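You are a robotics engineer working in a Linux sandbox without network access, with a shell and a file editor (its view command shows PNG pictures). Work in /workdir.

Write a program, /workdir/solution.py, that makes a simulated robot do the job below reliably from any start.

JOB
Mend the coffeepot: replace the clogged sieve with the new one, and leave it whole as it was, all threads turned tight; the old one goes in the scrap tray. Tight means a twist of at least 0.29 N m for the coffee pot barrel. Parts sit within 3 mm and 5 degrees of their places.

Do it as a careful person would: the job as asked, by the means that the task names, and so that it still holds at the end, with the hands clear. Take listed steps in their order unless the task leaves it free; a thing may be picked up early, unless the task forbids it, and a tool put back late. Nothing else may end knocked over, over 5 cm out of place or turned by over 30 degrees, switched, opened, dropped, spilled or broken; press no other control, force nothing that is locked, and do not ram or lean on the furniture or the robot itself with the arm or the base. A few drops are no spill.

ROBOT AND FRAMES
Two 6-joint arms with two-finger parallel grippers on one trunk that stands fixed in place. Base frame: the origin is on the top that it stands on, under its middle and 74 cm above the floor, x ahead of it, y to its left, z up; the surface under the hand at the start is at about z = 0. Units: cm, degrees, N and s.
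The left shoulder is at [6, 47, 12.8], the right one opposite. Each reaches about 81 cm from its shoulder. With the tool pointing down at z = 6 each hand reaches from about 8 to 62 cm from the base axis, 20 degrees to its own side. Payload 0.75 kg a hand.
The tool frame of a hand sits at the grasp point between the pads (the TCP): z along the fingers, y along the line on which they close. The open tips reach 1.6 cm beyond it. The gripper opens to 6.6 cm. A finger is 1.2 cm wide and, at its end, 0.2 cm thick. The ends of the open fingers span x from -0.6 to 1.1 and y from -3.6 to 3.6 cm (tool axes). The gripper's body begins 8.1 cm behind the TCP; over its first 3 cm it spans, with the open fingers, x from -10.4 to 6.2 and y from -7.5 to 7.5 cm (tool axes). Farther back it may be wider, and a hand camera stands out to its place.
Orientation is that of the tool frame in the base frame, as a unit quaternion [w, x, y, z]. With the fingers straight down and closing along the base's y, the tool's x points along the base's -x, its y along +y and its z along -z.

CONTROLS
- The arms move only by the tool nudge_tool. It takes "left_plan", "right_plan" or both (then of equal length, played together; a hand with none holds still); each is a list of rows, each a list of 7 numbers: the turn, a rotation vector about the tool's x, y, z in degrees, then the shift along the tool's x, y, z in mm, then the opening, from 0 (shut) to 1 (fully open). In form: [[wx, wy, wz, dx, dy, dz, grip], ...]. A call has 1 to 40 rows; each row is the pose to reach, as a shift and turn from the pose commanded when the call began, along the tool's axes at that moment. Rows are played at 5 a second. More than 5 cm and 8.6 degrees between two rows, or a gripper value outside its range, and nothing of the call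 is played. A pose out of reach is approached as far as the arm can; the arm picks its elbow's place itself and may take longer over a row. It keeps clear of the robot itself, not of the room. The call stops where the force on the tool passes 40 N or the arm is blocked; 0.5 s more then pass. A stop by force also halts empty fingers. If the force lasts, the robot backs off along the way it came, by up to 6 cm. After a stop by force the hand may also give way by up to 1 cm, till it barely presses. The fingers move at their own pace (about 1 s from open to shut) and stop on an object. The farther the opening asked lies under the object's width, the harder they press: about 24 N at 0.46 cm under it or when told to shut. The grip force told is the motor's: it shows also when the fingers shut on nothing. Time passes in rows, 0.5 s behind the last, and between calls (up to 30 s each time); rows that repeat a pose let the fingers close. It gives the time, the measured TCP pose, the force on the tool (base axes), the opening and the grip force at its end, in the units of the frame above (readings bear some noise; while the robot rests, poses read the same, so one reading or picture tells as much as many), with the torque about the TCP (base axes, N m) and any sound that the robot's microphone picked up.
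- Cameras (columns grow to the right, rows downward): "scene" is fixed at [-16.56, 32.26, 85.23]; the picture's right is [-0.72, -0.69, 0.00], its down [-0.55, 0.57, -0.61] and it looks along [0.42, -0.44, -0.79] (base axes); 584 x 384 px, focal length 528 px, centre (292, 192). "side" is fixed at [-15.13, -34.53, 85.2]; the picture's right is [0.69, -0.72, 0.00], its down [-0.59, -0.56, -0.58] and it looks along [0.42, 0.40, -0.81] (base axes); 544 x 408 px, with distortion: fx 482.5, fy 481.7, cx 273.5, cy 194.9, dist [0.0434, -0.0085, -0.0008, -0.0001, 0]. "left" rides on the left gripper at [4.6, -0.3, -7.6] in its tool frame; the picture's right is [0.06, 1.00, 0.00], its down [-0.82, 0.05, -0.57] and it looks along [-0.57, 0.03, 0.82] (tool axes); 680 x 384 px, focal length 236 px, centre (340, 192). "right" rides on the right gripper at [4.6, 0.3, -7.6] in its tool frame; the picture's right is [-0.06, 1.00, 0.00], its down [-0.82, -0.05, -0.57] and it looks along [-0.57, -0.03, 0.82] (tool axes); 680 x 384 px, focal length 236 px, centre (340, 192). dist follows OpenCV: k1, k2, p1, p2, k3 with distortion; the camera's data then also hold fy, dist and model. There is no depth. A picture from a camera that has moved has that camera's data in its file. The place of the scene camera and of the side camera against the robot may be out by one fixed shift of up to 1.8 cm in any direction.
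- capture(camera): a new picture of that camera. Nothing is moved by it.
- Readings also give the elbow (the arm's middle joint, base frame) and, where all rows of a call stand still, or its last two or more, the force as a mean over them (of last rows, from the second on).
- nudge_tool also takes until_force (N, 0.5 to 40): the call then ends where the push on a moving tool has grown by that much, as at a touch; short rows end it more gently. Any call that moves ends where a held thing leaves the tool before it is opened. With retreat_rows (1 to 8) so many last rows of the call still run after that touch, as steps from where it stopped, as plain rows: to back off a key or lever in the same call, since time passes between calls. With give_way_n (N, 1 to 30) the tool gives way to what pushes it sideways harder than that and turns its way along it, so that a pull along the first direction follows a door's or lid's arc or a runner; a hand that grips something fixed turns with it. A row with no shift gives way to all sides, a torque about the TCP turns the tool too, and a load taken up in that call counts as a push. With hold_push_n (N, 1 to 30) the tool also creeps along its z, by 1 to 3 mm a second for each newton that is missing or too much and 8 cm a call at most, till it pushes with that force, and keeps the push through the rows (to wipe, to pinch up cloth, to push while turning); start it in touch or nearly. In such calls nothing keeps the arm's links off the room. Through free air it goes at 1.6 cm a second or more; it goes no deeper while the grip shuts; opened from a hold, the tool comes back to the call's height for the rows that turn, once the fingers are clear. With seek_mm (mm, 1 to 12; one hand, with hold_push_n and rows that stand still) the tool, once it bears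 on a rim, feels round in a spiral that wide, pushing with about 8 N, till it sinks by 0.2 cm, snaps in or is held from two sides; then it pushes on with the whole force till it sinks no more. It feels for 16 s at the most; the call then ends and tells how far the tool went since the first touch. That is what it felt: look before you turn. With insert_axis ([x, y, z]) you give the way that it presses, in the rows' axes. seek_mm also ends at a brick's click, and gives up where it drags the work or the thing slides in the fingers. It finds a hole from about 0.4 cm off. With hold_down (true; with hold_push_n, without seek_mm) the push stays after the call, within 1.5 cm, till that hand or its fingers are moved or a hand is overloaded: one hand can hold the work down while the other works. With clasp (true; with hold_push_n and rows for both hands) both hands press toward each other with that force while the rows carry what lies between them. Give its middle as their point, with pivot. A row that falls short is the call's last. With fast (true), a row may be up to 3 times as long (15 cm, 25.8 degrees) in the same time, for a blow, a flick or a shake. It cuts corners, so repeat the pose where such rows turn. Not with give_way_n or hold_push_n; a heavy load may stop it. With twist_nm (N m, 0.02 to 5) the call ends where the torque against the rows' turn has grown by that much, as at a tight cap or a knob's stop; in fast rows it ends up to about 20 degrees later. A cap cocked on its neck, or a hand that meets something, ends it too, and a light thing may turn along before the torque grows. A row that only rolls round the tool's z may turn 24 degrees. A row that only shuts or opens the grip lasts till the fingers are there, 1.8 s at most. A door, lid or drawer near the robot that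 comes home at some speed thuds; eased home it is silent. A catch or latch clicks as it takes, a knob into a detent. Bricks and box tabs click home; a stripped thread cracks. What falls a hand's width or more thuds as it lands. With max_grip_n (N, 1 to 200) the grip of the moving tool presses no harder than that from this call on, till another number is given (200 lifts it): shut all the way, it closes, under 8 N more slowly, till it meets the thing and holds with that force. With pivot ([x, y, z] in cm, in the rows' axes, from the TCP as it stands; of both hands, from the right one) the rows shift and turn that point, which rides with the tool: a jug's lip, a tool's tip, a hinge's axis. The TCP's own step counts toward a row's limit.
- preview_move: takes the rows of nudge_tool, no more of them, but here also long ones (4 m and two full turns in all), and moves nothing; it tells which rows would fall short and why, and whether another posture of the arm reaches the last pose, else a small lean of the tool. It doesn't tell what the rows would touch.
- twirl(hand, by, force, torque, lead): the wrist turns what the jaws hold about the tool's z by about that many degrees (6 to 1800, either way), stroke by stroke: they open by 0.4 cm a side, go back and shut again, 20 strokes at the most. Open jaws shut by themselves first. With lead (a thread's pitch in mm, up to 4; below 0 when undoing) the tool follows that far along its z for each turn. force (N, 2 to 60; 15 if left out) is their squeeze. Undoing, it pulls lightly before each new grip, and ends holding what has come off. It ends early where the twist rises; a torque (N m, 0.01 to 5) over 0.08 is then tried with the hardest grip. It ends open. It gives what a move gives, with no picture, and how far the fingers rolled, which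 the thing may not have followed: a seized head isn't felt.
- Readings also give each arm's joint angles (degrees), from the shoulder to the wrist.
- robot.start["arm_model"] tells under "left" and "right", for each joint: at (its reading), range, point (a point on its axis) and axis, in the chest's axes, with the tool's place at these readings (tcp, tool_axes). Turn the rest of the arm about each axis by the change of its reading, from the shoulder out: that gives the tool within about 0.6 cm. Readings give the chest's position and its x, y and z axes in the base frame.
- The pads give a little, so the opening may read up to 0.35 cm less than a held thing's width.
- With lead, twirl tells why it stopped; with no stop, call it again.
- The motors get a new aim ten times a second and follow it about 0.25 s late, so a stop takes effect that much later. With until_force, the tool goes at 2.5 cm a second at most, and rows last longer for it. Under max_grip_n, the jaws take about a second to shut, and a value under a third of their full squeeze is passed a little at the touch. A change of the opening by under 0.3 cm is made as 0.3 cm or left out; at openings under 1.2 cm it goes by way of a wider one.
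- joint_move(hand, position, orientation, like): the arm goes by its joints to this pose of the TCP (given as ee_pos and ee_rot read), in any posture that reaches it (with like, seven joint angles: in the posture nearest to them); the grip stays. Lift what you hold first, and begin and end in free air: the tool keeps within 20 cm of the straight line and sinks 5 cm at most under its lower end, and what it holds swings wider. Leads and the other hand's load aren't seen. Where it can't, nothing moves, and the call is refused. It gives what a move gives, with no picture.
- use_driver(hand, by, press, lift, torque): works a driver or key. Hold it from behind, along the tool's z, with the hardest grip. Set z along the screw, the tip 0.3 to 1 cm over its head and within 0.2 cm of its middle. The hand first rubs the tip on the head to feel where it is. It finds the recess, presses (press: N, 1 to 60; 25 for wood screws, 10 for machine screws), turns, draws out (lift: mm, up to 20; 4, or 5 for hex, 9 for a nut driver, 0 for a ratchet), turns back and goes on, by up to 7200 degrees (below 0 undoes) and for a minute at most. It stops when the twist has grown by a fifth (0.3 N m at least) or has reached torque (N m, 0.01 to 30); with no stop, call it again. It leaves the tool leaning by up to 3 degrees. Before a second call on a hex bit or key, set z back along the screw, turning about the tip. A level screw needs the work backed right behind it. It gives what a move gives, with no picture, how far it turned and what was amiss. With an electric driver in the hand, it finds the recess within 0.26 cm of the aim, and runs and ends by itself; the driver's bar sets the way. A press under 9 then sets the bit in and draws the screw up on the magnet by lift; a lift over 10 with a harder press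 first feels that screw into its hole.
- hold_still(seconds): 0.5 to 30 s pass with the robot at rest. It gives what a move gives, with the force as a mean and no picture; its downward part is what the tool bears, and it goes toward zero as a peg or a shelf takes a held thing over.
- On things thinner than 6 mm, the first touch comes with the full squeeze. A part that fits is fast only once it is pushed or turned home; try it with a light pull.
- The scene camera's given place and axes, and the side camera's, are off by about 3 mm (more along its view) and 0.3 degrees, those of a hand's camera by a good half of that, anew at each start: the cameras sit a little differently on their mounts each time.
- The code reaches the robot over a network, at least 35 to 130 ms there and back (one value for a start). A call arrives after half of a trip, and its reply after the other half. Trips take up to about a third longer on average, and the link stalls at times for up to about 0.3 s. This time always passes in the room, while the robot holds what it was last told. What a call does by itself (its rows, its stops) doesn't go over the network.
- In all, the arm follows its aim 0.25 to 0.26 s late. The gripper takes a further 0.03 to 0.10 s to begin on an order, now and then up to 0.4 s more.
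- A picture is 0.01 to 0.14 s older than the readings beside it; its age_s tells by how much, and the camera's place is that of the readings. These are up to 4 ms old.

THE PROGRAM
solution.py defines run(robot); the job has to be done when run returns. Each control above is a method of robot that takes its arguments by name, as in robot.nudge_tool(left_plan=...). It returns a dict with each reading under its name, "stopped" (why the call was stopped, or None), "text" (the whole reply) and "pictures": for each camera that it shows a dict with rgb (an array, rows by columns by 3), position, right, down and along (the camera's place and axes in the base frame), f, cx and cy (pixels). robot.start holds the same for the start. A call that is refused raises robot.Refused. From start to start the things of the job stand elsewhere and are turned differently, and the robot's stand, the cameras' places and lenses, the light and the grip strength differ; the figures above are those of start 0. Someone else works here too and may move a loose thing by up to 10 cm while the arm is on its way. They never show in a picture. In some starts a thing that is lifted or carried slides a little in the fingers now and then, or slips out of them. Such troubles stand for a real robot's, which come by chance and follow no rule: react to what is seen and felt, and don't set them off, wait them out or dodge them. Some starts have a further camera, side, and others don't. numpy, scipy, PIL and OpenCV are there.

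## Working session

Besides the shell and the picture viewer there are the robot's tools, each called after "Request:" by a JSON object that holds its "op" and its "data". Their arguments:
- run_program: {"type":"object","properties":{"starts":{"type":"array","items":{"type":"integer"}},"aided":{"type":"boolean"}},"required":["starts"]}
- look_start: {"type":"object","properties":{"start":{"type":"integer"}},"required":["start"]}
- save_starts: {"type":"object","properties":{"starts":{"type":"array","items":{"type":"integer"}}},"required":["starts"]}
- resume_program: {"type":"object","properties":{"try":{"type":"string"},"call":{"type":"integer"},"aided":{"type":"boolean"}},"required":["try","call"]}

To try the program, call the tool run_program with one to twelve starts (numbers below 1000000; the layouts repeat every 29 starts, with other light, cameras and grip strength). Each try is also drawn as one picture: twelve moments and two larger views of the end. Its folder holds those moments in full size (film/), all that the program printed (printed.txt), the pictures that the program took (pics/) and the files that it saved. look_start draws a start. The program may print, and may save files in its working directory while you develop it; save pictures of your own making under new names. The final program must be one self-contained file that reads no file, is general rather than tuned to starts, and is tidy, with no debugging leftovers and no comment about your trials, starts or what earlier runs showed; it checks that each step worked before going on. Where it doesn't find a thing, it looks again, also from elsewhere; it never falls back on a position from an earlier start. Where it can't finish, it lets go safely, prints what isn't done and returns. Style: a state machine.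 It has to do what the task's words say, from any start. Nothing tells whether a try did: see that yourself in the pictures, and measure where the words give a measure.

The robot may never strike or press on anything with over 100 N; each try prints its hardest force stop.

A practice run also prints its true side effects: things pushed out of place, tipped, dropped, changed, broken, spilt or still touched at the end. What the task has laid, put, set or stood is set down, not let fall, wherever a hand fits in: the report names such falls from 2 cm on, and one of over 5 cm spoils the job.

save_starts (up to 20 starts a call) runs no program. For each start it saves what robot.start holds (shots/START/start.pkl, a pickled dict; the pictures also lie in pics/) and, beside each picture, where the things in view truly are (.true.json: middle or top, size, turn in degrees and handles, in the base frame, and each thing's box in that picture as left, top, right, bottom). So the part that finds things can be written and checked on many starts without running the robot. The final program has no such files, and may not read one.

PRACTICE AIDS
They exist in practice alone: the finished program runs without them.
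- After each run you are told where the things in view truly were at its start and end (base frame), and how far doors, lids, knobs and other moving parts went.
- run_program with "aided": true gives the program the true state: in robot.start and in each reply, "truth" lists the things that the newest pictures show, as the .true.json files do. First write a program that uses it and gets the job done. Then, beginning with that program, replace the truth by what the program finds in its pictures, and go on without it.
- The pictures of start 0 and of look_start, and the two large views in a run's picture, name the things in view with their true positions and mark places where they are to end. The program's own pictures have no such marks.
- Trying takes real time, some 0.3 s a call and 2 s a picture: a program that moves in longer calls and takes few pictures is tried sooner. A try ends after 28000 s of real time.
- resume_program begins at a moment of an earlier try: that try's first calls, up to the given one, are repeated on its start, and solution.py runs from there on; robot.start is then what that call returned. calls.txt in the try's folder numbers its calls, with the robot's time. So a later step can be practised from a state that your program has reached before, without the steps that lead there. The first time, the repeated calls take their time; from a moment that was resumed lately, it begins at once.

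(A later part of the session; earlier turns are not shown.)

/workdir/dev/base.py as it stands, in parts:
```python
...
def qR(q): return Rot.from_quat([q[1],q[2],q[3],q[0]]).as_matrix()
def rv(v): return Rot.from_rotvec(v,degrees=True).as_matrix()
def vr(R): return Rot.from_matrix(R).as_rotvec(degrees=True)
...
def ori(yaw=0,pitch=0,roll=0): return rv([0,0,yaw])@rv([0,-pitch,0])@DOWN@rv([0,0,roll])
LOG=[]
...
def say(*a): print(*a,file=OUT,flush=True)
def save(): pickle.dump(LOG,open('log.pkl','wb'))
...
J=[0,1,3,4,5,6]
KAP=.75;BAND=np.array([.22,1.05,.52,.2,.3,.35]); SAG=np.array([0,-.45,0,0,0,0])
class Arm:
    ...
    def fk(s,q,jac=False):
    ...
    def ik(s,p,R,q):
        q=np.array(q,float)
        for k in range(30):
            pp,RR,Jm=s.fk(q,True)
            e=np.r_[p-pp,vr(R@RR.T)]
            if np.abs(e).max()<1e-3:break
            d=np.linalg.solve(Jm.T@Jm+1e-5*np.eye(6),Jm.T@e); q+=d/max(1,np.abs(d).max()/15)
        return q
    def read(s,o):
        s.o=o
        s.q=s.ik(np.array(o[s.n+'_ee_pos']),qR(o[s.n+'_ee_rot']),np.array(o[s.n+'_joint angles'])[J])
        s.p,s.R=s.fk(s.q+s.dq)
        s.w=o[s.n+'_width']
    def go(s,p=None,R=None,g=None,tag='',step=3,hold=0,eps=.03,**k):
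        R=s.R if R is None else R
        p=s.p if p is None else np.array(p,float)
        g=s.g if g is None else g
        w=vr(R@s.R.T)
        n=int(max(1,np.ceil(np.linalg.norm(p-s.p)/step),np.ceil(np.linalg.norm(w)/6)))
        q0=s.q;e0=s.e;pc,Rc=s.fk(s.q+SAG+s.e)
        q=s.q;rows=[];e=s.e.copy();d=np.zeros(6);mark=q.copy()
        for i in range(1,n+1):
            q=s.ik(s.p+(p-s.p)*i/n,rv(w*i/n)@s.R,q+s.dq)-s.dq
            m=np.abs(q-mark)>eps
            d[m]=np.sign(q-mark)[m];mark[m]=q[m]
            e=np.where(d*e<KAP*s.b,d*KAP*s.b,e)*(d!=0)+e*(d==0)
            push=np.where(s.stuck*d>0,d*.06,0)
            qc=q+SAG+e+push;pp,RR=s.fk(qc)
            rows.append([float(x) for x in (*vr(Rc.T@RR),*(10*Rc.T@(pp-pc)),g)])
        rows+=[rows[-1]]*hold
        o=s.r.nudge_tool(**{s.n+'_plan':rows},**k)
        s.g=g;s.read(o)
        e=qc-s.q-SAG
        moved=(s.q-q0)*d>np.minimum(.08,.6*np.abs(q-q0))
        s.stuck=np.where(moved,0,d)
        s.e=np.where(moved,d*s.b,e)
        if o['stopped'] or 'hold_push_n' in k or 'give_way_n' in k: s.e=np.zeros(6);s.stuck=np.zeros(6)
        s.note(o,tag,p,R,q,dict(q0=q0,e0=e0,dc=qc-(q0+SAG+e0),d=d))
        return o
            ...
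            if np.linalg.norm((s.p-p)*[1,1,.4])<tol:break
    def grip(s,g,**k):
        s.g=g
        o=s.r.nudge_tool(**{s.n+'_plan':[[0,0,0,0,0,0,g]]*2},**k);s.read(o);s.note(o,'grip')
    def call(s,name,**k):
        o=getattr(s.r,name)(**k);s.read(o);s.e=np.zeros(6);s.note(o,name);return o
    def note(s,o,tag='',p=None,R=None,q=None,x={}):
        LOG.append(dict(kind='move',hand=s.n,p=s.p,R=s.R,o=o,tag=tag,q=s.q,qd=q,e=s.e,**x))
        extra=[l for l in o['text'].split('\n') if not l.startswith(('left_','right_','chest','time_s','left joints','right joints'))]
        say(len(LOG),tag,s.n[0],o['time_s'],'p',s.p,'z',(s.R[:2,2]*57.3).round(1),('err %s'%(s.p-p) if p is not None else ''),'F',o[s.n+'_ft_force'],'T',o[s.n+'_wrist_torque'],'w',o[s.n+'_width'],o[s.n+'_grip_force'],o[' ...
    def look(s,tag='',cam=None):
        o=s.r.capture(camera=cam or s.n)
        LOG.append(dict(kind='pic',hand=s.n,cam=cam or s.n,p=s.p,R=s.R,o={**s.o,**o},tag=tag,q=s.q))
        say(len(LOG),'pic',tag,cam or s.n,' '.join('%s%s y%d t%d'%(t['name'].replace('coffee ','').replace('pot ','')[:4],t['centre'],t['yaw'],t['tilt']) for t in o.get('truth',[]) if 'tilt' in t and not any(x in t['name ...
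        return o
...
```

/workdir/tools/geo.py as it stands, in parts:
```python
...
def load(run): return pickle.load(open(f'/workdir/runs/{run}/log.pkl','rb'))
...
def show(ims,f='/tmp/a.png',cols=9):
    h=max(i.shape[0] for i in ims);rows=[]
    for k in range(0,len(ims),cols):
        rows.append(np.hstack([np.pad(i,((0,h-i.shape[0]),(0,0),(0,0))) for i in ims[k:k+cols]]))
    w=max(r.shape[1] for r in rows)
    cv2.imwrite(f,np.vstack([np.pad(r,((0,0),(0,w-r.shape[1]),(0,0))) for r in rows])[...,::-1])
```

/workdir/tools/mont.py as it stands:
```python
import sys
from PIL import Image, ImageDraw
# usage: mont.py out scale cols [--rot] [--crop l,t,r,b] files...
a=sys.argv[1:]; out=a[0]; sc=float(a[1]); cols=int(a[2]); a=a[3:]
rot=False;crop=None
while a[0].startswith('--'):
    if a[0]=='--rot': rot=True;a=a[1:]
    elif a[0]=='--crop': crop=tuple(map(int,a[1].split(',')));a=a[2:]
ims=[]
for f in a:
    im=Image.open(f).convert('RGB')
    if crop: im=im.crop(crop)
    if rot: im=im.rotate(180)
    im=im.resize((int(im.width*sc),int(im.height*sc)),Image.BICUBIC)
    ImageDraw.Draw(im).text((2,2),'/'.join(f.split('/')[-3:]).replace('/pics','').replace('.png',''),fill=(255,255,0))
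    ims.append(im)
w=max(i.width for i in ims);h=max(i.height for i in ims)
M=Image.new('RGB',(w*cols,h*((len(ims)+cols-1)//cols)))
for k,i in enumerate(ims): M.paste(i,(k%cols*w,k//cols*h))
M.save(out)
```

```bash
cd /workdir; cat > /tmp/a.py <<'EOF'
from geo import *
L=load('010_start22');P=[e for e in L if e['kind']=='pic']
def cm(e):
    p=e['o']['pictures']['left'];return np.array(p['position']),Rot.from_matrix(np.stack([p['right'],p['down'],p['along']],1)).as_matrix(),p['f'],cv2.cvtColor(p['rgb'],cv2.COLOR_RGB2GRAY)
prev=None
for e in P:
    c=cm(e)
    if prev is not None:
        m=np.zeros_like(c[3]);m[:130]=1;m[:,290:390]=1
        a=cv2.goodFeaturesToTrack(prev[3],300,.03,5,mask=m)
        b,st,_=cv2.calcOpticalFlowPyrLK(prev[3],c[3],a,None,winSize=(15,15))
        a=a[st[:,0]>0,0];b=b[st[:,0]>0,0]
        d=np.c_[(a-[339.5,191.5])/c[2],np.ones(len(a))]@prev[1].T
        s=np.minimum((0-prev[0][2])/np.minimum(d[:,2],-1e-3),40)
        X=prev[0]+d*s[:,None];q=(X-c[0])@c[1];pr=q[:,:2]/q[:,2:]*c[2]+[339.5,191.5]
        print(e['tag'].ljust(5),np.array(e['o']['left_ee_pos']),'dR',Rot.from_matrix(c[1]@prev[1].T).as_rotvec(degrees=True),np.array(e['o']['left_joint angles'])[J],'seen',np.median(b-a,0),'pred',np.median(pr-a,0),'age %.2f'%e['o']['pictures']['left'].get('age_s',-1))
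    prev=c
EOF
./py /tmp/a.py | cut -c1-200
```

```text
zero  [23.87 13.97 23.76] dR [-0.01 -0.   -0.01] [61.5  3.5 83.9  0.3 93.1 61.4] seen [-0.03  0.09] pred [-0.02  0.04] age 0.11
zero  [23.85 13.98 23.76] dR [-0.01 -0.   -0.01] [61.5  3.5 84.   0.3 93.1 61.4] seen [-0.04  0.03] pred [0.05 0.03] age 0.14
zero  [23.84 13.98 23.76] dR [-0.01 -0.   -0.01] [61.5  3.5 84.   0.3 93.1 61.4] seen [0.04 0.05] pred [-0.02  0.03] age 0.12
zero  [23.84 13.99 23.76] dR [-0.01 -0.   -0.01] [61.5  3.4 84.   0.3 93.1 61.4] seen [-0.07 -0.01] pred [-0.02  0.04] age 0.13
tiny  [23.83 14.   23.77] dR [-0.01 -0.01 -0.  ] [61.5  3.4 84.   0.3 93.1 61.4] seen [0.01 0.03] pred [-0.03 -0.04] age 0.11
tiny  [23.83 14.   23.79] dR [-0.02  0.02  0.01] [61.5  3.4 84.1  0.3 93.1 61.4] seen [-0.01 -0.  ] pred [-0.05  0.11] age 0.12
tiny  [23.82 14.01 23.8 ] dR [-0.01 -0.01 -0.01] [61.5  3.3 84.1  0.3 93.  61.4] seen [-0.04 -0.03] pred [ 0.05 -0.04] age 0.11
tiny  [23.81 14.01 23.81] dR [-0.01 -0.   -0.01] [61.5  3.3 84.1  0.3 93.  61.5] seen [ 0.02 -0.02] pred [-0.01 -0.03] age 0.11
tiny  [23.81 14.01 23.82] dR [-0.02 -0.01  0.  ] [61.5  3.3 84.1  0.3 93.  61.5] seen [ 0.01 -0.03] pred [-0.02 -0.03] age 0.12
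lat   [23.8  14.02 23.82] dR [-0.02 -0.01 -0.01] [61.5  3.3 84.1  0.3 93.  61.5] seen [ 0.01 -0.03] pred [ 0.06 -0.04] age 0.13
lat   [23.79 14.02 23.83] dR [-0.02 -0.01 -0.  ] [61.5  3.3 84.1  0.3 93.  61.5] seen [ 0.06 -0.01] pred [-0.01 -0.05] age 0.13
lat   [23.75 13.99 23.81] dR [-0.01 -0.03  0.06] [61.6  3.2 84.1  0.3 93.  61.6] seen [-0.12  0.06] pred [-0.13 -0.04] age 0.11
lat   [23.72 13.97 23.82] dR [-0.03 -0.01  0.  ] [61.6  3.2 84.1  0.3 93.  61.6] seen [0.13 0.03] pred [0.11 0.06] age 0.13
lat   [23.7  13.97 23.84] dR [ 0.   -0.   -0.01] [61.7  3.2 84.1  0.3 93.  61.7] seen [0.13 0.01] pred [ 0.13 -0.01] age 0.12
lat   [23.66 13.95 23.86] dR [-0.02 -0.01 -0.01] [61.7  3.2 84.1  0.3 93.  61.7] seen [0.13 0.07] pred [0.18 0.03] age 0.14
lat   [23.62 13.92 23.87] dR [-0.05 -0.01  0.02] [61.8  3.2 84.1  0.3 93.  61.8] seen [0.09 0.07] pred [0.23 0.08] age 0.11
lat   [23.54 13.9  23.9 ] dR [-0.02 -0.02  0.  ] [61.9  3.1 84.1  0.3 93.  61.9] seen [0.15 0.24] pred [-0.    0.19] age 0.12
down  [23.56 13.88 23.73] dR [-0.05 -0.02  0.01] [61.9  3.1 84.4  0.3 92.7 61.9] seen [0.26 0.71] pred [0.29 0.51] age 0.13
down  [23.57 13.87 23.43] dR [-0.05 -0.02 -0.01] [61.9  3.1 85.1  0.3 92.  61.9] seen [0.16 1.86] pred [0.32 1.88] age 0.12
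down  [23.58 13.86 23.11] dR [0.   0.   0.02] [61.9  3.1 85.7  0.3 91.3 61.9] seen [0.09 1.83] pred [-0.04  1.48] age 0.12
down  [23.55 13.86 22.84] dR [-0.01  0.01 -0.  ] [61.9  3.1 86.2  0.3 90.9 61.9] seen [-0.04  1.36] pred [0.1  1.15] age 0.13
down  [23.56 13.89 22.51] dR [ 0.01 -0.01  0.  ] [61.9  3.  86.9  0.3 90.2 61.9] seen [-0.05  1.95] pred [-0.02  1.87] age 0.13
down  [23.58 13.84 22.27] dR [-0.07 -0.1   0.03] [61.9  3.  87.4  0.3 89.6 61.9] seen [0.43 0.92] pred [0.14 0.98] age 0.12
down  [23.53 13.87 21.99] dR [ 0.08  0.04 -0.03] [62.   3.  87.9  0.2 89.2 62. ] seen [-0.46  1.88] pred [-0.19  1.47] age 0.14
down  [23.57 13.85 21.79] dR [-0.09 -0.05  0.  ] [62.   3.  88.3  0.2 88.7 62. ] seen [0.33 0.84] pred [0.29 1.01] age 0.12
downh [23.51 13.86 21.47] dR [-0.02 -0.03  0.01] [62.   2.9 89.   0.2 88.  62. ] seen [-0.    2.06] pred [0.22 1.62] age 0.13
downh [23.53 13.88 21.17] dR [-0.03 -0.01  0.  ] [62.   2.9 89.6  0.2 87.5 62. ] seen [0.09 1.51] pred [0.1  1.28] age 0.13
downh [23.51 13.89 20.94] dR [-0.01 -0.02 -0.02] [62.   2.9 90.1  0.2 87.  62. ] seen [-0.03  1.45] pred [-0.13  1.14] age 0.13
downh [23.5  13.91 20.59] dR [-0.05 -0.02  0.01] [62.   2.9 90.7  0.2 86.3 62.1] seen [0.12 2.  ] pred [0.28 1.68] age 0.13
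downh [23.44 13.89 20.34] dR [-0.06 -0.04  0.  ] [62.1  2.9 91.3  0.2 85.7 62.2] seen [0.23 1.88] pred [0.13 1.68] age 0.13
downh [23.46 13.88 20.16] dR [-0.11 -0.06 -0.  ] [62.1  2.8 91.6  0.2 85.2 62.2] seen [0.34 0.75] pred [0.46 0.58] age 0.14
downh [23.44 13.84 19.89] dR [-0.05 -0.01 -0.01] [62.2  2.8 92.2  0.2 84.6 62.2] seen [0.08 1.6 ] pred [0.14 1.3 ] age 0.12
downh [23.43 13.84 19.71] dR [-0.1  -0.08  0.01] [62.2  2.8 92.5  0.2 84.1 62.2] seen [0.28 0.77] pred [0.34 0.77] age 0.12
```

```bash
cd /workdir; python3 - <<'EOF'
s=open('dev/base.py').read()
a=s.index("    def go(s,");b=s.index("    def grip(s,")
new='''    def play(s,qs,g=None,tag='',hold=0,p=None,R=None,**k):
        g=s.g if g is None else g
        q0=s.q;e0=s.e;pc,Rc=s.fk(s.q+SAG+s.e)
        rows=[];e=s.e.copy();d=np.zeros(6);mark=q0.copy()
        for q in qs:
            m=np.abs(q-mark)>.01
            d[m]=np.sign(q-mark)[m];mark[m]=q[m]
            e=np.where((d!=0)&(d*e<KAP*s.b),d*KAP*s.b,e)
            qc=q+SAG+e+np.where(s.stuck*d>0,d*.05,0);pp,RR=s.fk(qc)
            rows.append([float(x) for x in (*vr(Rc.T@RR),*(10*Rc.T@(pp-pc)),g)])
        rows+=[rows[-1]]*hold
        o=s.r.nudge_tool(**{s.n+'_plan':rows},**k)
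        s.g=g;s.read(o)
        e=qc-s.q-SAG
        moved=(s.q-q0)*d>np.maximum(.08,.4*np.minimum(np.abs(q-q0),1))
        s.stuck=np.where(moved,0,d)
        s.e=np.where(moved,d*s.b,e)
        if 'hold_push_n' in k or 'give_way_n' in k or o['stopped']: s.e=np.zeros(6);s.stuck=np.zeros(6)
        s.note(o,tag,p,R,q,dict(q0=q0,e0=e0,dc=qc-(q0+SAG+e0),d=d))
        return o
    def go(s,p=None,R=None,step=3,**k):
        R=s.R if R is None else R
        p=s.p if p is None else np.array(p,float)
        w=vr(R@s.R.T)
        n=int(max(1,np.ceil(np.linalg.norm(p-s.p)/step),np.ceil(np.linalg.norm(w)/6)))
        qs=[s.q]
        for i in range(1,n+1): qs.append(s.ik(s.p+(p-s.p)*i/n,rv(w*i/n)@s.R,qs[-1]+s.dq)-s.dq)
        return s.play(qs[1:],p=p,R=R,**k)
    def plan(s,p,R,wz=.12,wt=.7):
        pp,RR,Jm=s.fk(s.q+s.dq,True)
        W=1/np.array([.03,.03,wz,wt,wt,1.5]);A=Jm*W[:,None];b=W*np.r_[p-pp,vr(R@RR.T)]
        best=(b@b,np.zeros(6))
        for m in range(1,64):
            on=(m>>np.arange(6))&1>0
            x=np.zeros(6);x[on]=np.linalg.lstsq(A[:,on],b,rcond=None)[0]
            gap=np.maximum(s.b-np.sign(x)*s.e,0)[on]
            c=((A@x-b)**2).sum()+((gap/.5)**2).sum()+.1*on.sum()
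            if c<best[0]:best=(c,x)
        return best[1]
    def trim(s,p,R,step=.5,tag='trim',wz=.12,wt=.7,**k):
        x=s.plan(p,R,wz,wt)
        if not x.any(): return None
        n=int(np.ceil(np.linalg.norm(p-s.p)/step))
        return s.play([s.q+x*(i+1)/n for i in range(n)],p=p,R=R,tag=tag,**k) 
    def fine(s,p,R,tol=.05,n=5,tag='fine',**k):
        if np.linalg.norm(p-s.p)>1.5 or np.linalg.norm(vr(R@s.R.T))>3: s.go(p,R,tag='go')
        for i in range(n):
            if np.linalg.norm((s.p-p)*[1,1,.25])<tol or s.trim(p,R,tag=tag,**k) is None:break
'''
s=s[:a]+new+s[b:]
s=s.replace("""        s.q=s.ik(np.array(o[s.n+'_ee_pos']),qR(o[s.n+'_ee_rot']),np.array(o[s.n+'_joint angles'])[J])
""","""        q=np.array(o[s.n+'_joint angles'])[J];p,R,Jm=s.fk(q,True)
        W=1/np.array([.01,.01,.01,.04,.04,.04]);A=Jm*W[:,None]
        s.q=q+np.linalg.solve(A.T@A+np.eye(6)/.035**2,A.T@(W*np.r_[np.array(o[s.n+'_ee_pos'])-p,vr(qR(o[s.n+'_ee_rot'])@R.T)]))
""")
s=s.replace("KAP=.75;BAND=np.array([.22,1.05,.52,.2,.3,.35])","KAP=.85;BAND=np.array([.15,1.1,.5,.12,.22,.2])")
open('dev/base.py','w').write(s)
EOF
cat > dev/e6.py <<'EOF'
def run(robot):
    LOG.append(dict(kind='start',o=robot.start))
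    L=Arm(robot,'left',np.zeros(6));R=Arm(robot,'right',np.zeros(6))
    rng=np.random.default_rng(1)
    try:
        R.go([25,-22,26],ori())
        D=ori();Z=np.array([0,0,1.])
        for k in range(8):
            c=np.array([20,24,0])+np.r_[rng.uniform(-4,8),rng.uniform(-8,0),0] if k%2 else np.array([22,0,0])+np.r_[rng.uniform(-2,2),rng.uniform(3,5),0]
            L.go(c+Z*27,D,tag='far')
            L.fine(c+Z*25,D,n=5,tol=.04)
            c=c+np.r_[rng.normal(0,.2,2),0]
            for z in (24.5,24,23.5,23): L.trim(c+Z*z,D,tag='down')
    finally: save()
EOF
cat dev/base.py dev/e6.py > solution.py
```

```text
(no output)
```

Request:
{"op": "run_program", "data": {"starts": [0,22], "aided": true}}

```text
start 0: the program ran to its end; ended at 79 s after 82 calls; force stops 0; side effects: none; picture: runs/011_start0/film.png
truly, at the start (base frame, cm): coffee pot jug middle [28.5, 4.3, 4.8], turned -59.0 degrees; new sieve middle [32.5, 19.5, 2.1], turned 23.0 degrees; coffee pot lid middle [28.3, 4.5, 16.5], turned -59.0 degrees; coffee pot barrel middle [28.3, 4.5, 11.7], turned -59.0 degrees; pasado scrap top [18.8, -17.8, 0.4], turned -98.0 degrees; coffee pot leaflet middle [50.7, 1.4, 13.3], turned -88.0 degrees; coffee pot board middle [25.3, 28.9, 0.4], turned -107.0 degrees; scrap tray middle [18.8, -17.8, 0.9], turned -98.0 degrees; blue school t-shirt middle [45.0, 47.4, 3.2], its own corners (two of the hem, then the upper outer ends) [[37.1, 46.9, 0.1], [44.3, 47.8, 0.1], [50.0, 37.6, 0.1], [39.5, 55.1, 0.1]], the middle of its top edge [53.4, 45.2, 0.5], 20% lying open
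truly, at the end (base frame, cm): coffee pot jug middle [28.5, 4.3, 4.8], turned -59.0 degrees; new sieve middle [32.5, 19.5, 2.1], turned 23.0 degrees; coffee pot lid middle [28.3, 4.5, 16.5], turned -59.0 degrees; coffee pot barrel middle [28.3, 4.5, 11.7], turned -59.0 degrees; pasado scrap top [18.8, -17.8, 0.4], turned -98.0 degrees; coffee pot board middle [25.3, 28.9, 0.4], turned -107.0 degrees; scrap tray middle [18.8, -17.8, 0.9], turned -98.0 degrees; coffee pot leaflet middle [50.7, 1.4, 13.3], turned -88.0 degrees; blue school t-shirt middle [45.0, 47.4, 3.2], its own corners (two of the hem, then the upper outer ends) [[37.1, 46.9, 0.1], [44.3, 47.8, 0.1], [50.0, 37.6, 0.1], [39.5, 55.1, 0.1]], the middle of its top edge [53.4, 45.2, 0.5], 20% lying open

start 22: the program ran to its end; ended at 76 s after 75 calls; force stops 0; side effects: none; picture: runs/011_start22/film.png
truly, at the start (base frame, cm): coffee pot jug middle [26.6, 0.8, 4.8], turned -121.0 degrees; new sieve middle [33.5, 20.3, 2.4], turned -141.0 degrees; coffee pot lid middle [26.7, 1.0, 16.5], turned -121.0 degrees; coffee pot barrel middle [26.7, 1.0, 11.7], turned -121.0 degrees; pasado scrap top [27.5, -20.7, 0.4], turned -91.0 degrees; scrap tray middle [27.5, -20.7, 0.9], turned -91.0 degrees; coffee pot board middle [29.7, 23.9, 0.4], turned -90.0 degrees; coffee pot leaflet middle [52.9, 3.3, 13.3], turned -93.0 degrees
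truly, at the end (base frame, cm): coffee pot jug middle [26.6, 0.8, 4.8], turned -121.0 degrees; new sieve middle [33.5, 20.3, 2.4], turned -141.0 degrees; coffee pot lid middle [26.7, 1.0, 16.5], turned -121.0 degrees; coffee pot barrel middle [26.7, 1.0, 11.7], turned -121.0 degrees; pasado scrap top [27.5, -20.7, 0.4], turned -91.0 degrees; coffee pot board middle [29.7, 23.9, 0.4], turned -90.0 degrees; scrap tray middle [27.5, -20.7, 0.9], turned -91.0 degrees; coffee pot leaflet middle [52.9, 3.3, 13.3], turned -93.0 degrees; blue school t-shirt middle [50.0, 42.4, 3.2], its own corners (two of the hem, then the upper outer ends) [[42.1, 41.9, 0.1], [49.3, 42.8, 0.1], [54.9, 32.6, 0.1], [44.5, 50.1, 0.1]], the middle of its top edge [58.4, 40.2, 0.5], 20% lying open
```

```bash
cd /workdir; for r in 011_start0 011_start22; do cut -c1-100 runs/$r/out.txt | sed 's/ F \[.*//; s/ p \[[^]]*\]//' | sed -n 2,50p; done
```

```text
3 far l 3.7 z [-0.1  0.6] err [ 0.2  -0.13 -0.27]
4 go l 4.5 z [-0.1  0.5] err [-0.08  0.05  0.04]
5 fine l 5.2 z [-0.   0.2] err [-0.12  0.06 -0.06]
6 fine l 6.0 z [ 0.1 -0.1] err [-0.07  0.01 -0.07]
7 fine l 6.8 z [ 0.2 -0.3] err [ 0.01  0.04 -0.04]
8 fine l 7.6 z [ 0.3 -0.6] err [0.04 0.05 0.02]
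9 fine l 8.4 z [ 0.3 -0.6] err [0.04 0.07 0.02]
10 down l 9.5 z [-0.1 -0.9] err [-0.05  0.17 -0.32]
11 down l 10.3 z [ 0.1 -1.3] err [ 0.01  0.09 -0.02]
12 down l 11.1 z [ 0.2 -1.6] err [ 0.02 -0.04  0.31]
13 down l 12.1 z [-0.1 -1.2] err [-0.07  0.   -0.11]
14 far l 13.9 z [ 0.6 -1.3] err [-0.06  0.15  0.41]
15 go l 14.8 z [-0.3  0.7] err [-0.09  0.14 -0.2 ]
16 fine l 15.6 z [-0.4  0.9] err [-0.05  0.   -0.46]
17 fine l 16.4 z [-0.1  0.6] err [ 0.09 -0.14  0.09]
18 fine l 17.2 z [-0.1  0.6] err [ 0.1  -0.15  0.11]
19 fine l 18.0 z [-0.4  1.1] err [0.02 0.01 0.1 ]
20 down l 19.0 z [-0.7  1.9] err [ 0.01  0.12 -0.08]
21 down l 19.9 z [-0.7  1.8] err [-0.02  0.01  0.12]
22 down l 20.9 z [-0.7  1.8] err [-0.04 -0.01 -0.13]
23 down l 21.7 z [-0.7  1.8] err [-0.07 -0.   -0.03]
24 far l 23.5 z [-0.1  0.5] err [-0.34 -0.25 -0.11]
25 go l 24.3 z [-0.2 -0. ] err [ 0.1  -0.11  0.03]
26 fine l 25.1 z [-0.1 -0.2] err [ 0.02  0.08 -0.09]
27 fine l 25.9 z [-0.1 -0.7] err [ 0.03 -0.08 -0.06]
28 fine l 26.7 z [-0.  -0.9] err [ 0.06 -0.12  0.01]
29 fine l 27.4 z [-0.  -0.9] err [ 0.   -0.01 -0.01]
30 down l 28.2 z [-0.4 -0.3] err [-0.06  0.1   0.35]
31 down l 29.2 z [-0.3 -0.6] err [ 0.07 -0.16 -0.04]
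32 down l 30.0 z [-0.  -0.1] err [ 0.1  -0.01  0.24]
33 down l 31.1 z [-0.2  0.7] err [0.04 0.12 0.02]
34 far l 33.2 z [ 0.6 -0.7] err [-0.13 -0.02  0.01]
35 go l 34.0 z [-0.2 -0.4] err [ 0.27 -0.33 -0.27]
36 fine l 35.0 z [-0.7  0.4] err [ 0.13 -0.15  0.01]
37 fine l 35.8 z [-1.  1.] err [-0.01  0.06  0.08]
38 fine l 36.6 z [-0.9  1.1] err [-0.11  0.01  0.09]
39 fine l 37.4 z [-0.6  1. ] err [-0.   -0.04  0.1 ]
40 fine l 38.1 z [-0.6  0.9] err [ 0.   -0.05  0.11]
41 down l 39.1 z [-0.6  1.7] err [ 0.13  0.09 -0.12]
42 down l 39.9 z [-0.8  1.5] err [0.07 0.03 0.09]
43 down l 40.9 z [-1.1  1.7] err [-0.06  0.08 -0.09]
44 down l 41.7 z [-1.1  1.5] err [-0.02  0.02  0.09]
45 far l 43.7 z [ 0.2 -0.3] err [-0.1  -0.03  0.29]
46 go l 44.5 z [-0.1  0.2] err [-0.01  0.01 -0.09]
47 down l 45.3 z [ 0. -0.] err [ 0.03 -0.06  0.03]
48 down l 46.3 z [0. 0.] err [-0.09 -0.04  0.11]
49 down l 47.3 z [ 0.1 -0.3] err [-0.06 -0.    0.13]
50 down l 48.3 z [ 0.1 -0.1] err [ 0.01  0.01 -0.05]
51 far l 50.1 z [-0.  -0.6] err [-0.19  0.01 -0.02]
3 far l 3.0 z [0.1 0.4] err [-0.04 -0.02 -0.17]
4 go l 4.0 z [-0.4  0.4] err [ 0.05 -0.05 -0.23]
5 fine l 4.8 z [-0.3  0.2] err [ 0.07 -0.03 -0.18]
6 fine l 5.6 z [-0.2 -0.2] err [0.02 0.1  0.12]
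7 fine l 6.5 z [-0.3 -0.3] err [ 0.02  0.05 -0.  ]
8 fine l 7.5 z [-0.2 -0.6] err [-0.11 -0.11 -0.1 ]
9 fine l 8.3 z [-0.1 -0.6] err [-0.08 -0.12 -0.14]
10 down l 9.2 z [ 0.4 -0.6] err [0.01 0.2  0.07]
11 down l 10.2 z [ 0.6 -0.8] err [0.07 0.05 0.22]
12 down l 11.3 z [ 0.5 -0.6] err [-0.06 -0.04 -0.2 ]
13 down l 12.1 z [ 0.3 -0.5] err [-0.05  0.04 -0.11]
14 far l 13.9 z [-0.1 -1. ] err [-0.18 -0.03  0.6 ]
15 go l 14.7 z [-0.1  0.4] err [-0.    0.11 -0.16]
16 fine l 15.6 z [0.  0.3] err [ 0.03 -0.05 -0.34]
17 fine l 16.4 z [-0.1  0.5] err [-0.01 -0.02  0.03]
18 down l 17.4 z [-0.2  0.8] err [ 0.05 -0.06 -0.15]
19 down l 18.3 z [-0.5  1.2] err [-0.02  0.07 -0.04]
20 down l 19.1 z [-0.4  1.1] err [-0.    0.02  0.04]
21 down l 20.2 z [-0.4  1.2] err [ 0.    0.03 -0.04]
22 far l 22.0 z [0.1 0.2] err [-0.06  0.16  0.12]
23 go l 22.8 z [-0.1  0.3] err [ 0.04 -0.19 -0.28]
24 fine l 23.6 z [0. 0.] err [ 0.   -0.04 -0.12]
25 fine l 24.5 z [ 0. -0.] err [ 0.04 -0.02 -0.1 ]
26 fine l 25.3 z [-0.1 -0.3] err [0.05 0.01 0.06]
27 fine l 26.1 z [-0.1 -0.5] err [0.05 0.03 0.09]
28 fine l 26.9 z [-0.1 -0.5] err [0.04 0.05 0.09]
29 down l 28.0 z [-0.1 -0.7] err [ 0.07 -0.19  0.23]
30 down l 29.0 z [-0.6  0.1] err [-0.06 -0.05  0.04]
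31 down l 30.1 z [-0.2  0.2] err [ 0.07 -0.01 -0.08]
32 down l 30.9 z [-0.1  0. ] err [-0.12  0.   -0.  ]
33 far l 32.9 z [ 0.4 -1. ] err [-0.17  0.14  0.4 ]
34 go l 33.8 z [-0.   0.1] err [ 0.05  0.06 -0.18]
35 fine l 34.6 z [-0.4  0.1] err [-0.   -0.11 -0.39]
36 fine l 35.4 z [-0.5  0.3] err [-0.03 -0.03 -0.02]
37 fine l 36.2 z [-0.5  0.3] err [ 0.08 -0.04  0.08]
38 fine l 37.1 z [-0.5  0.4] err [ 0.09 -0.02  0.08]
39 fine l 37.9 z [-0.9  0.4] err [-0.03 -0.01  0.08]
40 down l 38.9 z [-0.9  1.2] err [-0.07  0.05 -0.08]
41 down l 39.8 z [-0.8  1.1] err [-0.02 -0.02  0.08]
42 down l 40.8 z [-0.6  1. ] err [ 0.02 -0.06  0.06]
43 down l 41.8 z [-0.8  1.2] err [-0.03  0.03 -0.22]
44 far l 43.9 z [0.2 0.4] err [0.07 0.11 0.05]
45 go l 44.8 z [-0.2  0.7] err [ 0.02 -0.15 -0.21]
46 fine l 45.6 z [-0.  0.] err [ 0.   -0.08 -0.08]
47 fine l 46.5 z [ 0.  -0.1] err [-0.03  0.   -0.02]
48 down l 47.3 z [-0.3 -0.4] err [0.12 0.   0.04]
49 down l 48.4 z [ 0.1 -0. ] err [-0.06  0.   -0.09]
50 down l 49.2 z [0.3 0. ] err [-0.06  0.03  0.33]
51 down l 50.2 z [0.3 0.3] err [-0.05 -0.01 -0.19]
```

```bash
cd /workdir; sed -i 's/wz=.12,wt=.7/wz=.15,wt=.5/g; s#((gap/.5)\*\*2)#((gap/.7)**2)#' dev/base.py; cat > dev/e5.py <<'EOF'
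def run(robot):
    LOG.append(dict(kind='start',o=robot.start))
    L=Arm(robot,'left',[-1.3,-1.25,.1,2.1,-.15,2.2]);R=Arm(robot,'right',[.2,1,-2.3,-2.1,4.3,-.3])
    try:
        c=np.array([28.6,4.55,0]);Z=np.array([0,0,1.]);D=ori()
        L.go(c+Z*18.5,D);L.fine(c+Z*17.6,D,n=3);L.look('above')
        for z in (17,16.3,15.5,14.7): L.trim(c+Z*z,D,tag='down')
        L.look('around')
        L.grip(0);L.look('grip');L.look('grip','side')
        o=L.call('twirl',hand='left',by=-360,force=30,lead=-2);say(o['text']);L.look('tw1');L.look('tw1','side')
        o=L.call('twirl',hand='left',by=-720,force=30,lead=-2);say(o['text']);L.look('tw2');L.look('tw2','side')
    finally: save()
EOF
cat dev/base.py dev/e5.py > solution.py
```

```text
(no output)
```

Request:
{"op": "resume_program", "data": {"try": "007_start0", "call": 100, "aided": true}}

```text
start 0: the program ran to its end; ended at 118 s after 19 calls; force stops 1, the hardest at 40 N; side effects: pasado jug is still touched; picture: runs/012_start0/film.png
truly, at the start (base frame, cm): coffee pot jug middle [28.5, 4.3, 4.8], turned -59.0 degrees; new sieve middle [32.5, 19.5, 2.1], turned 23.0 degrees; coffee pot lid middle [28.3, 4.5, 16.5], turned -59.0 degrees; coffee pot barrel middle [28.3, 4.5, 11.7], turned -59.0 degrees; pasado scrap top [18.8, -17.8, 0.4], turned -98.0 degrees; coffee pot leaflet middle [50.7, 1.4, 13.3], turned -88.0 degrees; coffee pot board middle [25.3, 28.9, 0.4], turned -107.0 degrees; scrap tray middle [18.8, -17.8, 0.9], turned -98.0 degrees; blue school t-shirt middle [45.0, 47.4, 3.2], its own corners (two of the hem, then the upper outer ends) [[37.1, 46.9, 0.1], [44.3, 47.8, 0.1], [50.0, 37.6, 0.1], [39.5, 55.1, 0.1]], the middle of its top edge [53.4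, 45.2, 0.5], 20% lying open
truly, at the end (base frame, cm): coffee pot jug middle [28.8, 4.2, 4.8], turned -61.0 degrees; new sieve middle [32.5, 19.5, 2.1], turned 23.0 degrees; coffee tamper middle [16.0, 25.9, 4.8], turned -59.0 degrees; coffee pot lid middle [17.7, 17.0, 2.3], turned -50.0 degrees; coffee pot barrel middle [28.6, 4.4, 11.7], turned -61.0 degrees; clogged sieve middle [28.6, 4.4, 9.9], turned -61.0 degrees; pasado scrap top [18.8, -17.8, 0.4], turned -98.0 degrees; coffee pot leaflet middle [50.7, 1.4, 13.3], turned -88.0 degrees; scrap tray middle [18.8, -17.8, 0.9], turned -98.0 degrees; coffee pot board middle [25.3, 28.9, 0.4], turned -107.0 degrees; kitchen timer middle [75.0, 1.0, 17.7], turned 0.0 degrees
```

```bash
cd /workdir; cat runs/012_start0/out.txt | grep -v '^left_\|^right_\|^chest' | sed 's/ new .*barr/ barr/' | cut -c1-320; ./py tools/mont.py /tmp/a.png 1 2 runs/012_start0/pics/*left.png runs/012_start0/pics/*side.png
```

```text
2  l 103.9 p [28.32  4.69 18.93] z [ 0.1 -0.1] err [-0.28  0.14  0.43] F [-1.5, -0.1, -5.3] T [-0.24, -0.05, 0.02] w 6.55 0.1  
3 fine l 105.1 p [28.73  4.74 17.7 ] z [ 0.4 -0.5] err [0.13 0.19 0.1 ] F [7.0, -13.6, 3.4] T [0.19, 0.18, 0.01] w 6.55 0.0  
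4 fine l 105.9 p [28.66  4.5  17.49] z [ 0.9 -0.9] err [ 0.06 -0.05 -0.11] F [7.7, -12.6, 3.2] T [0.21, 0.16, -0.01] w 6.55 0.2  
5 fine l 106.7 p [28.5   4.65 17.49] z [ 0.2 -0.6] err [-0.1   0.1  -0.11] F [1.5, -4.9, -1.6] T [-0.14, -0.17, -0.06] w 6.55 0.0  
6 pic above left jug[28.8,4.2,4.8] y-60 t0 barr[28.6,4.5,11.7] y-60 t0 clog[28.6,4.5,9.9] y-60 t0 kitc[75.0,1.0,17.7] y0 t0
7 down l 107.8 p [28.73  4.41 17.37] z [ 0.6 -1.4] err [ 0.13 -0.14  0.37] F [6.2, -13.1, 3.7] T [0.26, 0.04, 0.03] w 6.55 0.1  
8 down l 109.0 p [28.67  4.48 17.19] z [ 1. -2.] err [ 0.07 -0.07  0.89] F [7.8, -13.6, 9.7] T [0.39, 0.17, -0.03] w 6.51 0.1  
9 down l 110.4 p [28.68  4.57 17.16] z [ 1.3 -2. ] err [0.08 0.02 1.66] F [3.3, -5.7, 23.6] T [0.47, -0.02, -0.01] w 6.47 0.0  
10 down l 111.7 p [28.67  4.5  17.21] z [ 1.7 -2.3] err [ 0.07 -0.05  2.51] F [3.1, -5.7, 7.3] T [0.49, 0.08, 0.04] w 6.55 0.1 stopped in row 4 (left hand): the force on the tool passed its limit at 40 N (the readings are from after the stop); the commanded pose is now the measured one ['stops so far: 1, the hardest at
11 pic around left jug[28.8,4.2,4.8] y-60 t0 barr[28.6,4.5,11.7] y-60 t0 clog[28.6,4.5,9.9] y-60 t0 kitc[75.0,1.0,17.7] y0 t0
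12 grip l 113.6 p [28.69  4.54 17.22] z [ 1.6 -2.4]  F [2.4, -5.7, 3.9] T [0.25, 0.09, 0.03] w 0.0 18.0  ['stops so far: 1, the hardest at 40 N']
13 pic grip left jug[28.8,4.2,4.8] y-60 t0 barr[28.6,4.4,11.7] y-60 t0 clog[28.6,4.4,9.9] y-60 t0 kitc[75.0,1.0,17.7] y0 t0
14 pic grip side jug[28.8,4.2,4.8] y-60 t0 barr[28.6,4.4,11.7] y-60 t0 clog[28.6,4.4,9.9] y-60 t0 kitc[75.0,1.0,17.7] y0 t0
15 twirl l 115.9 p [28.69  4.55 17.19] z [ 1.6 -2.3]  F [2.0, -4.6, 2.2] T [0.22, 0.09, 0.01] w 0.0 18.5 the jaws are shut, and hold nothing ['stops so far: 1, the hardest at 40 N', 'fingers rolled: 0.0', 'strokes: 0', 'stopped: the jaws are shut, and hold nothing']
time_s: 115.9
stops so far: 1, the hardest at 40 N
fingers rolled: 0.0
strokes: 0
stopped: the jaws are shut, and hold nothing
16 pic tw1 left jug[28.8,4.2,4.8] y-61 t0 barr[28.6,4.4,11.7] y-60 t0 clog[28.6,4.4,9.9] y-60 t0 kitc[75.0,1.0,17.7] y0 t0
17 pic tw1 side jug[28.8,4.2,4.8] y-61 t0 barr[28.6,4.4,11.7] y-60 t0 clog[28.6,4.4,9.9] y-60 t0 kitc[75.0,1.0,17.7] y0 t0
18 twirl l 118.1 p [28.68  4.57 17.18] z [ 1.6 -2.3]  F [1.4, -3.9, 1.6] T [0.18, 0.06, 0.0] w 0.0 18.3 the jaws are shut, and hold nothing ['stops so far: 1, the hardest at 40 N', 'fingers rolled: 0.0', 'strokes: 0', 'stopped: the jaws are shut, and hold nothing']
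time_s: 118.1
stops so far: 1, the hardest at 40 N
fingers rolled: 0.0
strokes: 0
stopped: the jaws are shut, and hold nothing
19 pic tw2 left jug[28.8,4.2,4.8] y-61 t0 barr[28.6,4.4,11.7] y-61 t0 clog[28.6,4.4,9.9] y-61 t0 kitc[75.0,1.0,17.7] y0 t0
20 pic tw2 side jug[28.8,4.2,4.8] y-61 t0 barr[28.6,4.4,11.7] y-61 t0 clog[28.6,4.4,9.9] y-61 t0 kitc[75.0,1.0,17.7] y0 t0
```

View /tmp/a.png

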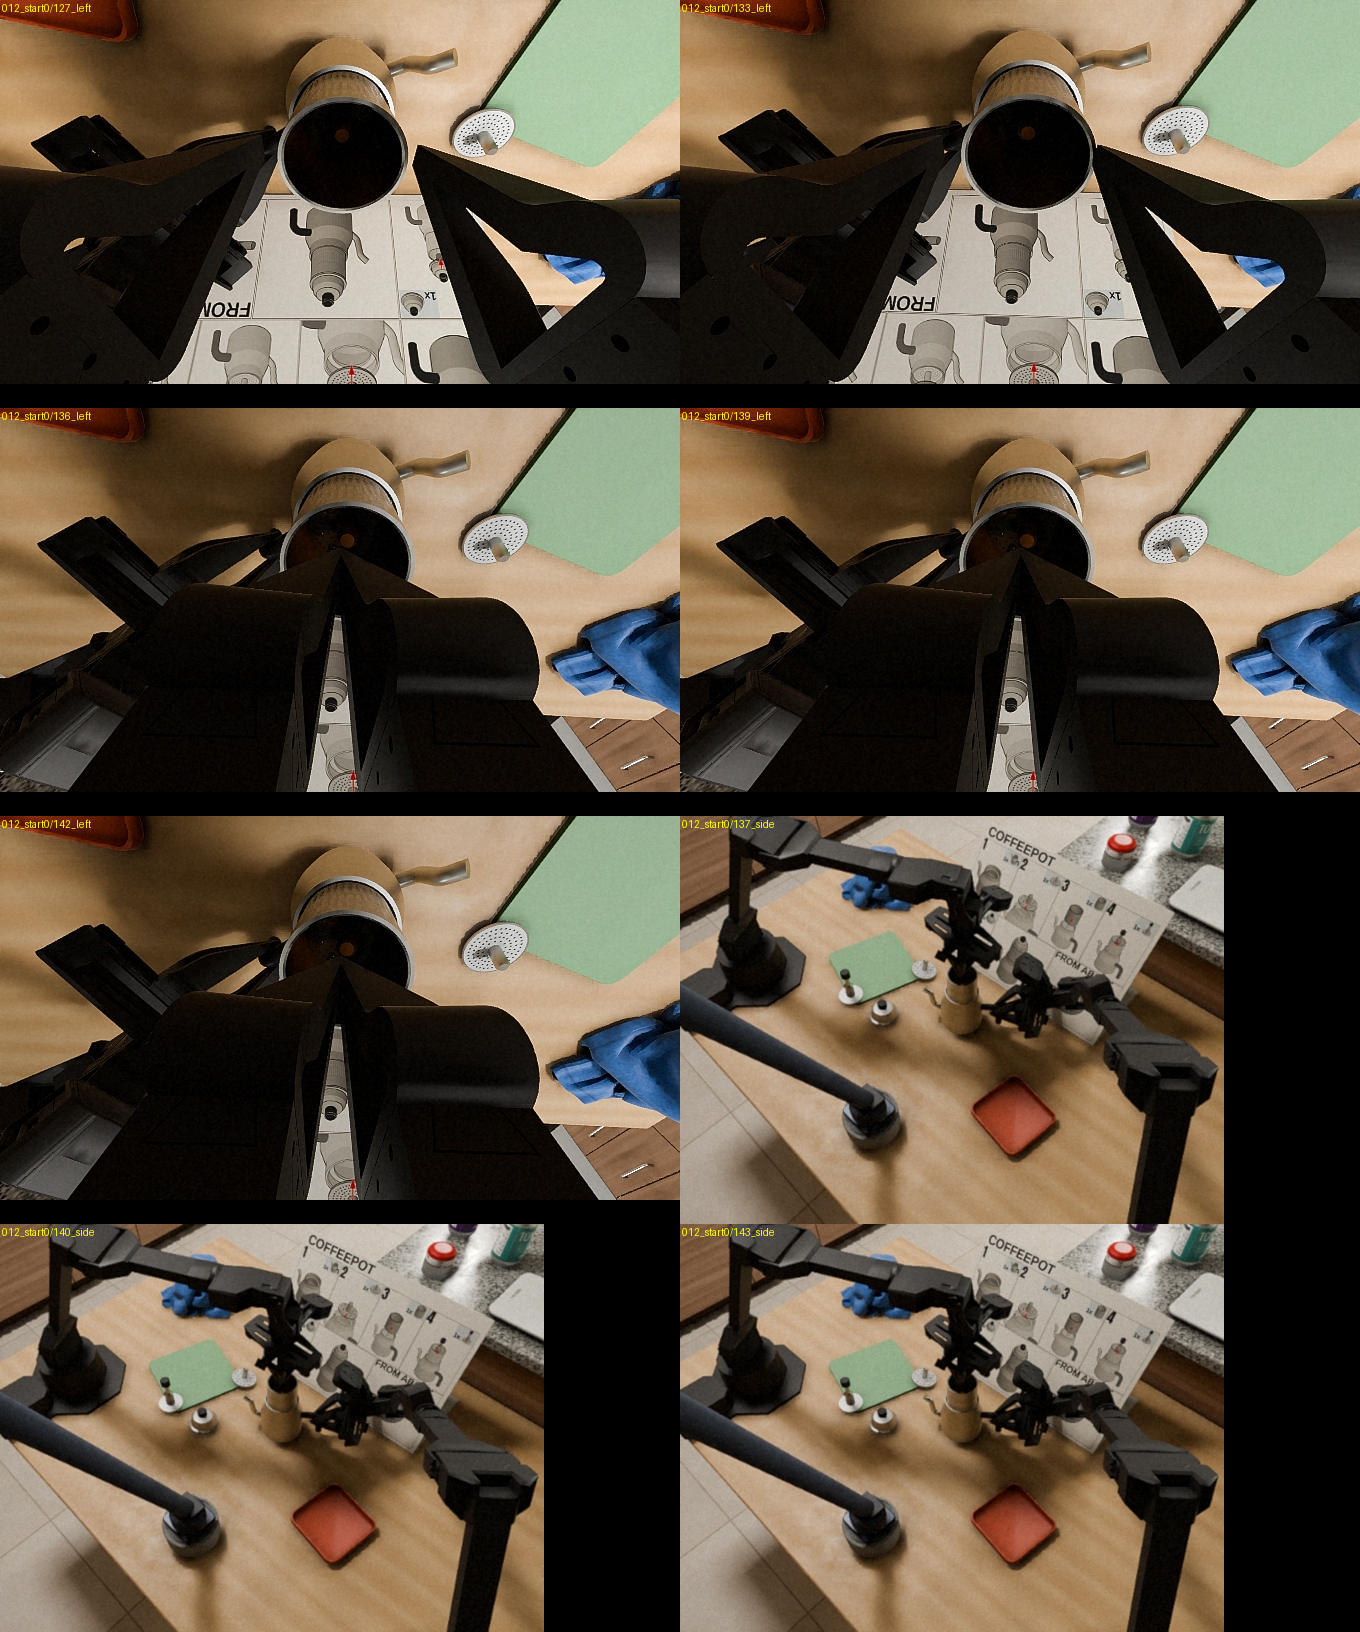

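```bash
cd /workdir; cat > /tmp/a.py <<'EOF'
from geo import *
ims=[]
for s in range(12):
    st=pickle.load(open(f'shots/{s}/start.pkl','rb'))
    for h in ['left']:
        p=st['pictures'][h];Rc=np.stack([p['right'],p['down'],p['along']],1);Rm=qR(st[h+'_ee_rot']);pm=np.array(st[h+'_ee_pos'])
        C=Rm.T@(p['position']-pm);Rt=Rm.T@Rc
        print(s,h,C,Rot.from_matrix(Rt).as_rotvec(degrees=True),p['f'],p['cx'],p['cy'],st[h+'_width'],[k for k in p if k not in('rgb','position','right','down','along','f','cx','cy')])
        row=[]
        for sg in (-1,1):
            P=np.array([[x,sg*3.295,z] for x,z in((.7,1.6),(-.35,1.6),(0,0))]);q=(P-C)@Rt;u=q[:,:2]/q[:,2:]*p['f']+[p['cx']-.5,p['cy']-.5]
            o=np.round(u[0]).astype(int)-[20,15]
            im=cv2.resize(p['rgb'][o[1]:o[1]+50,o[0]:o[0]+40],None,fx=6,fy=6,interpolation=cv2.INTER_CUBIC)
            im=((im/255)**.6*255).astype(np.uint8)
            for v in u: cv2.circle(im,tuple(np.round((v-o+.5)*6).astype(int).tolist()),3,(255,0,0),-1)
            ims.append(im)
show(ims,cols=6)
EOF
./py /tmp/a.py
```

```text
0 left [ 4.7  -0.34 -7.62] [-28.11 -26.28  83.65] 236.5 340.0 192.0 6.59 ['age_s']
1 left [ 4.61 -0.28 -7.6 ] [-28.16 -26.33  83.65] 236.5 340.0 192.0 6.59 ['age_s']
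2 left [ 4.67 -0.21 -7.6 ] [-28.15 -26.49  83.67] 236.5 340.0 192.0 6.59 ['age_s']
3 left [ 4.64 -0.33 -7.58] [-28.1  -26.54  83.55] 236.5 340.0 192.0 6.59 ['age_s']
4 left [ 4.61 -0.34 -7.58] [-28.14 -26.43  83.74] 236.5 340.0 192.0 6.6 ['age_s']
5 left [ 4.67 -0.24 -7.61] [-28.15 -26.39  83.65] 236.5 340.0 192.0 6.6 ['age_s']
6 left [ 4.69 -0.28 -7.61] [-28.17 -26.36  83.7 ] 236.5 340.0 192.0 6.6 ['age_s']
7 left [ 4.68 -0.34 -7.61] [-28.01 -26.34  83.6 ] 236.5 340.0 192.0 6.59 ['age_s']
8 left [ 4.63 -0.35 -7.59] [-28.16 -26.44  83.59] 236.5 340.0 192.0 6.59 ['age_s']
9 left [ 4.66 -0.2  -7.62] [-27.96 -26.38  83.64] 236.5 340.0 192.0 6.6 ['age_s']
10 left [ 4.64 -0.21 -7.58] [-28.12 -26.5   83.67] 236.5 340.0 192.0 6.6 ['age_s']
11 left [ 4.61 -0.28 -7.62] [-28.08 -26.47  83.55] 236.5 340.0 192.0 6.6 ['age_s']
```

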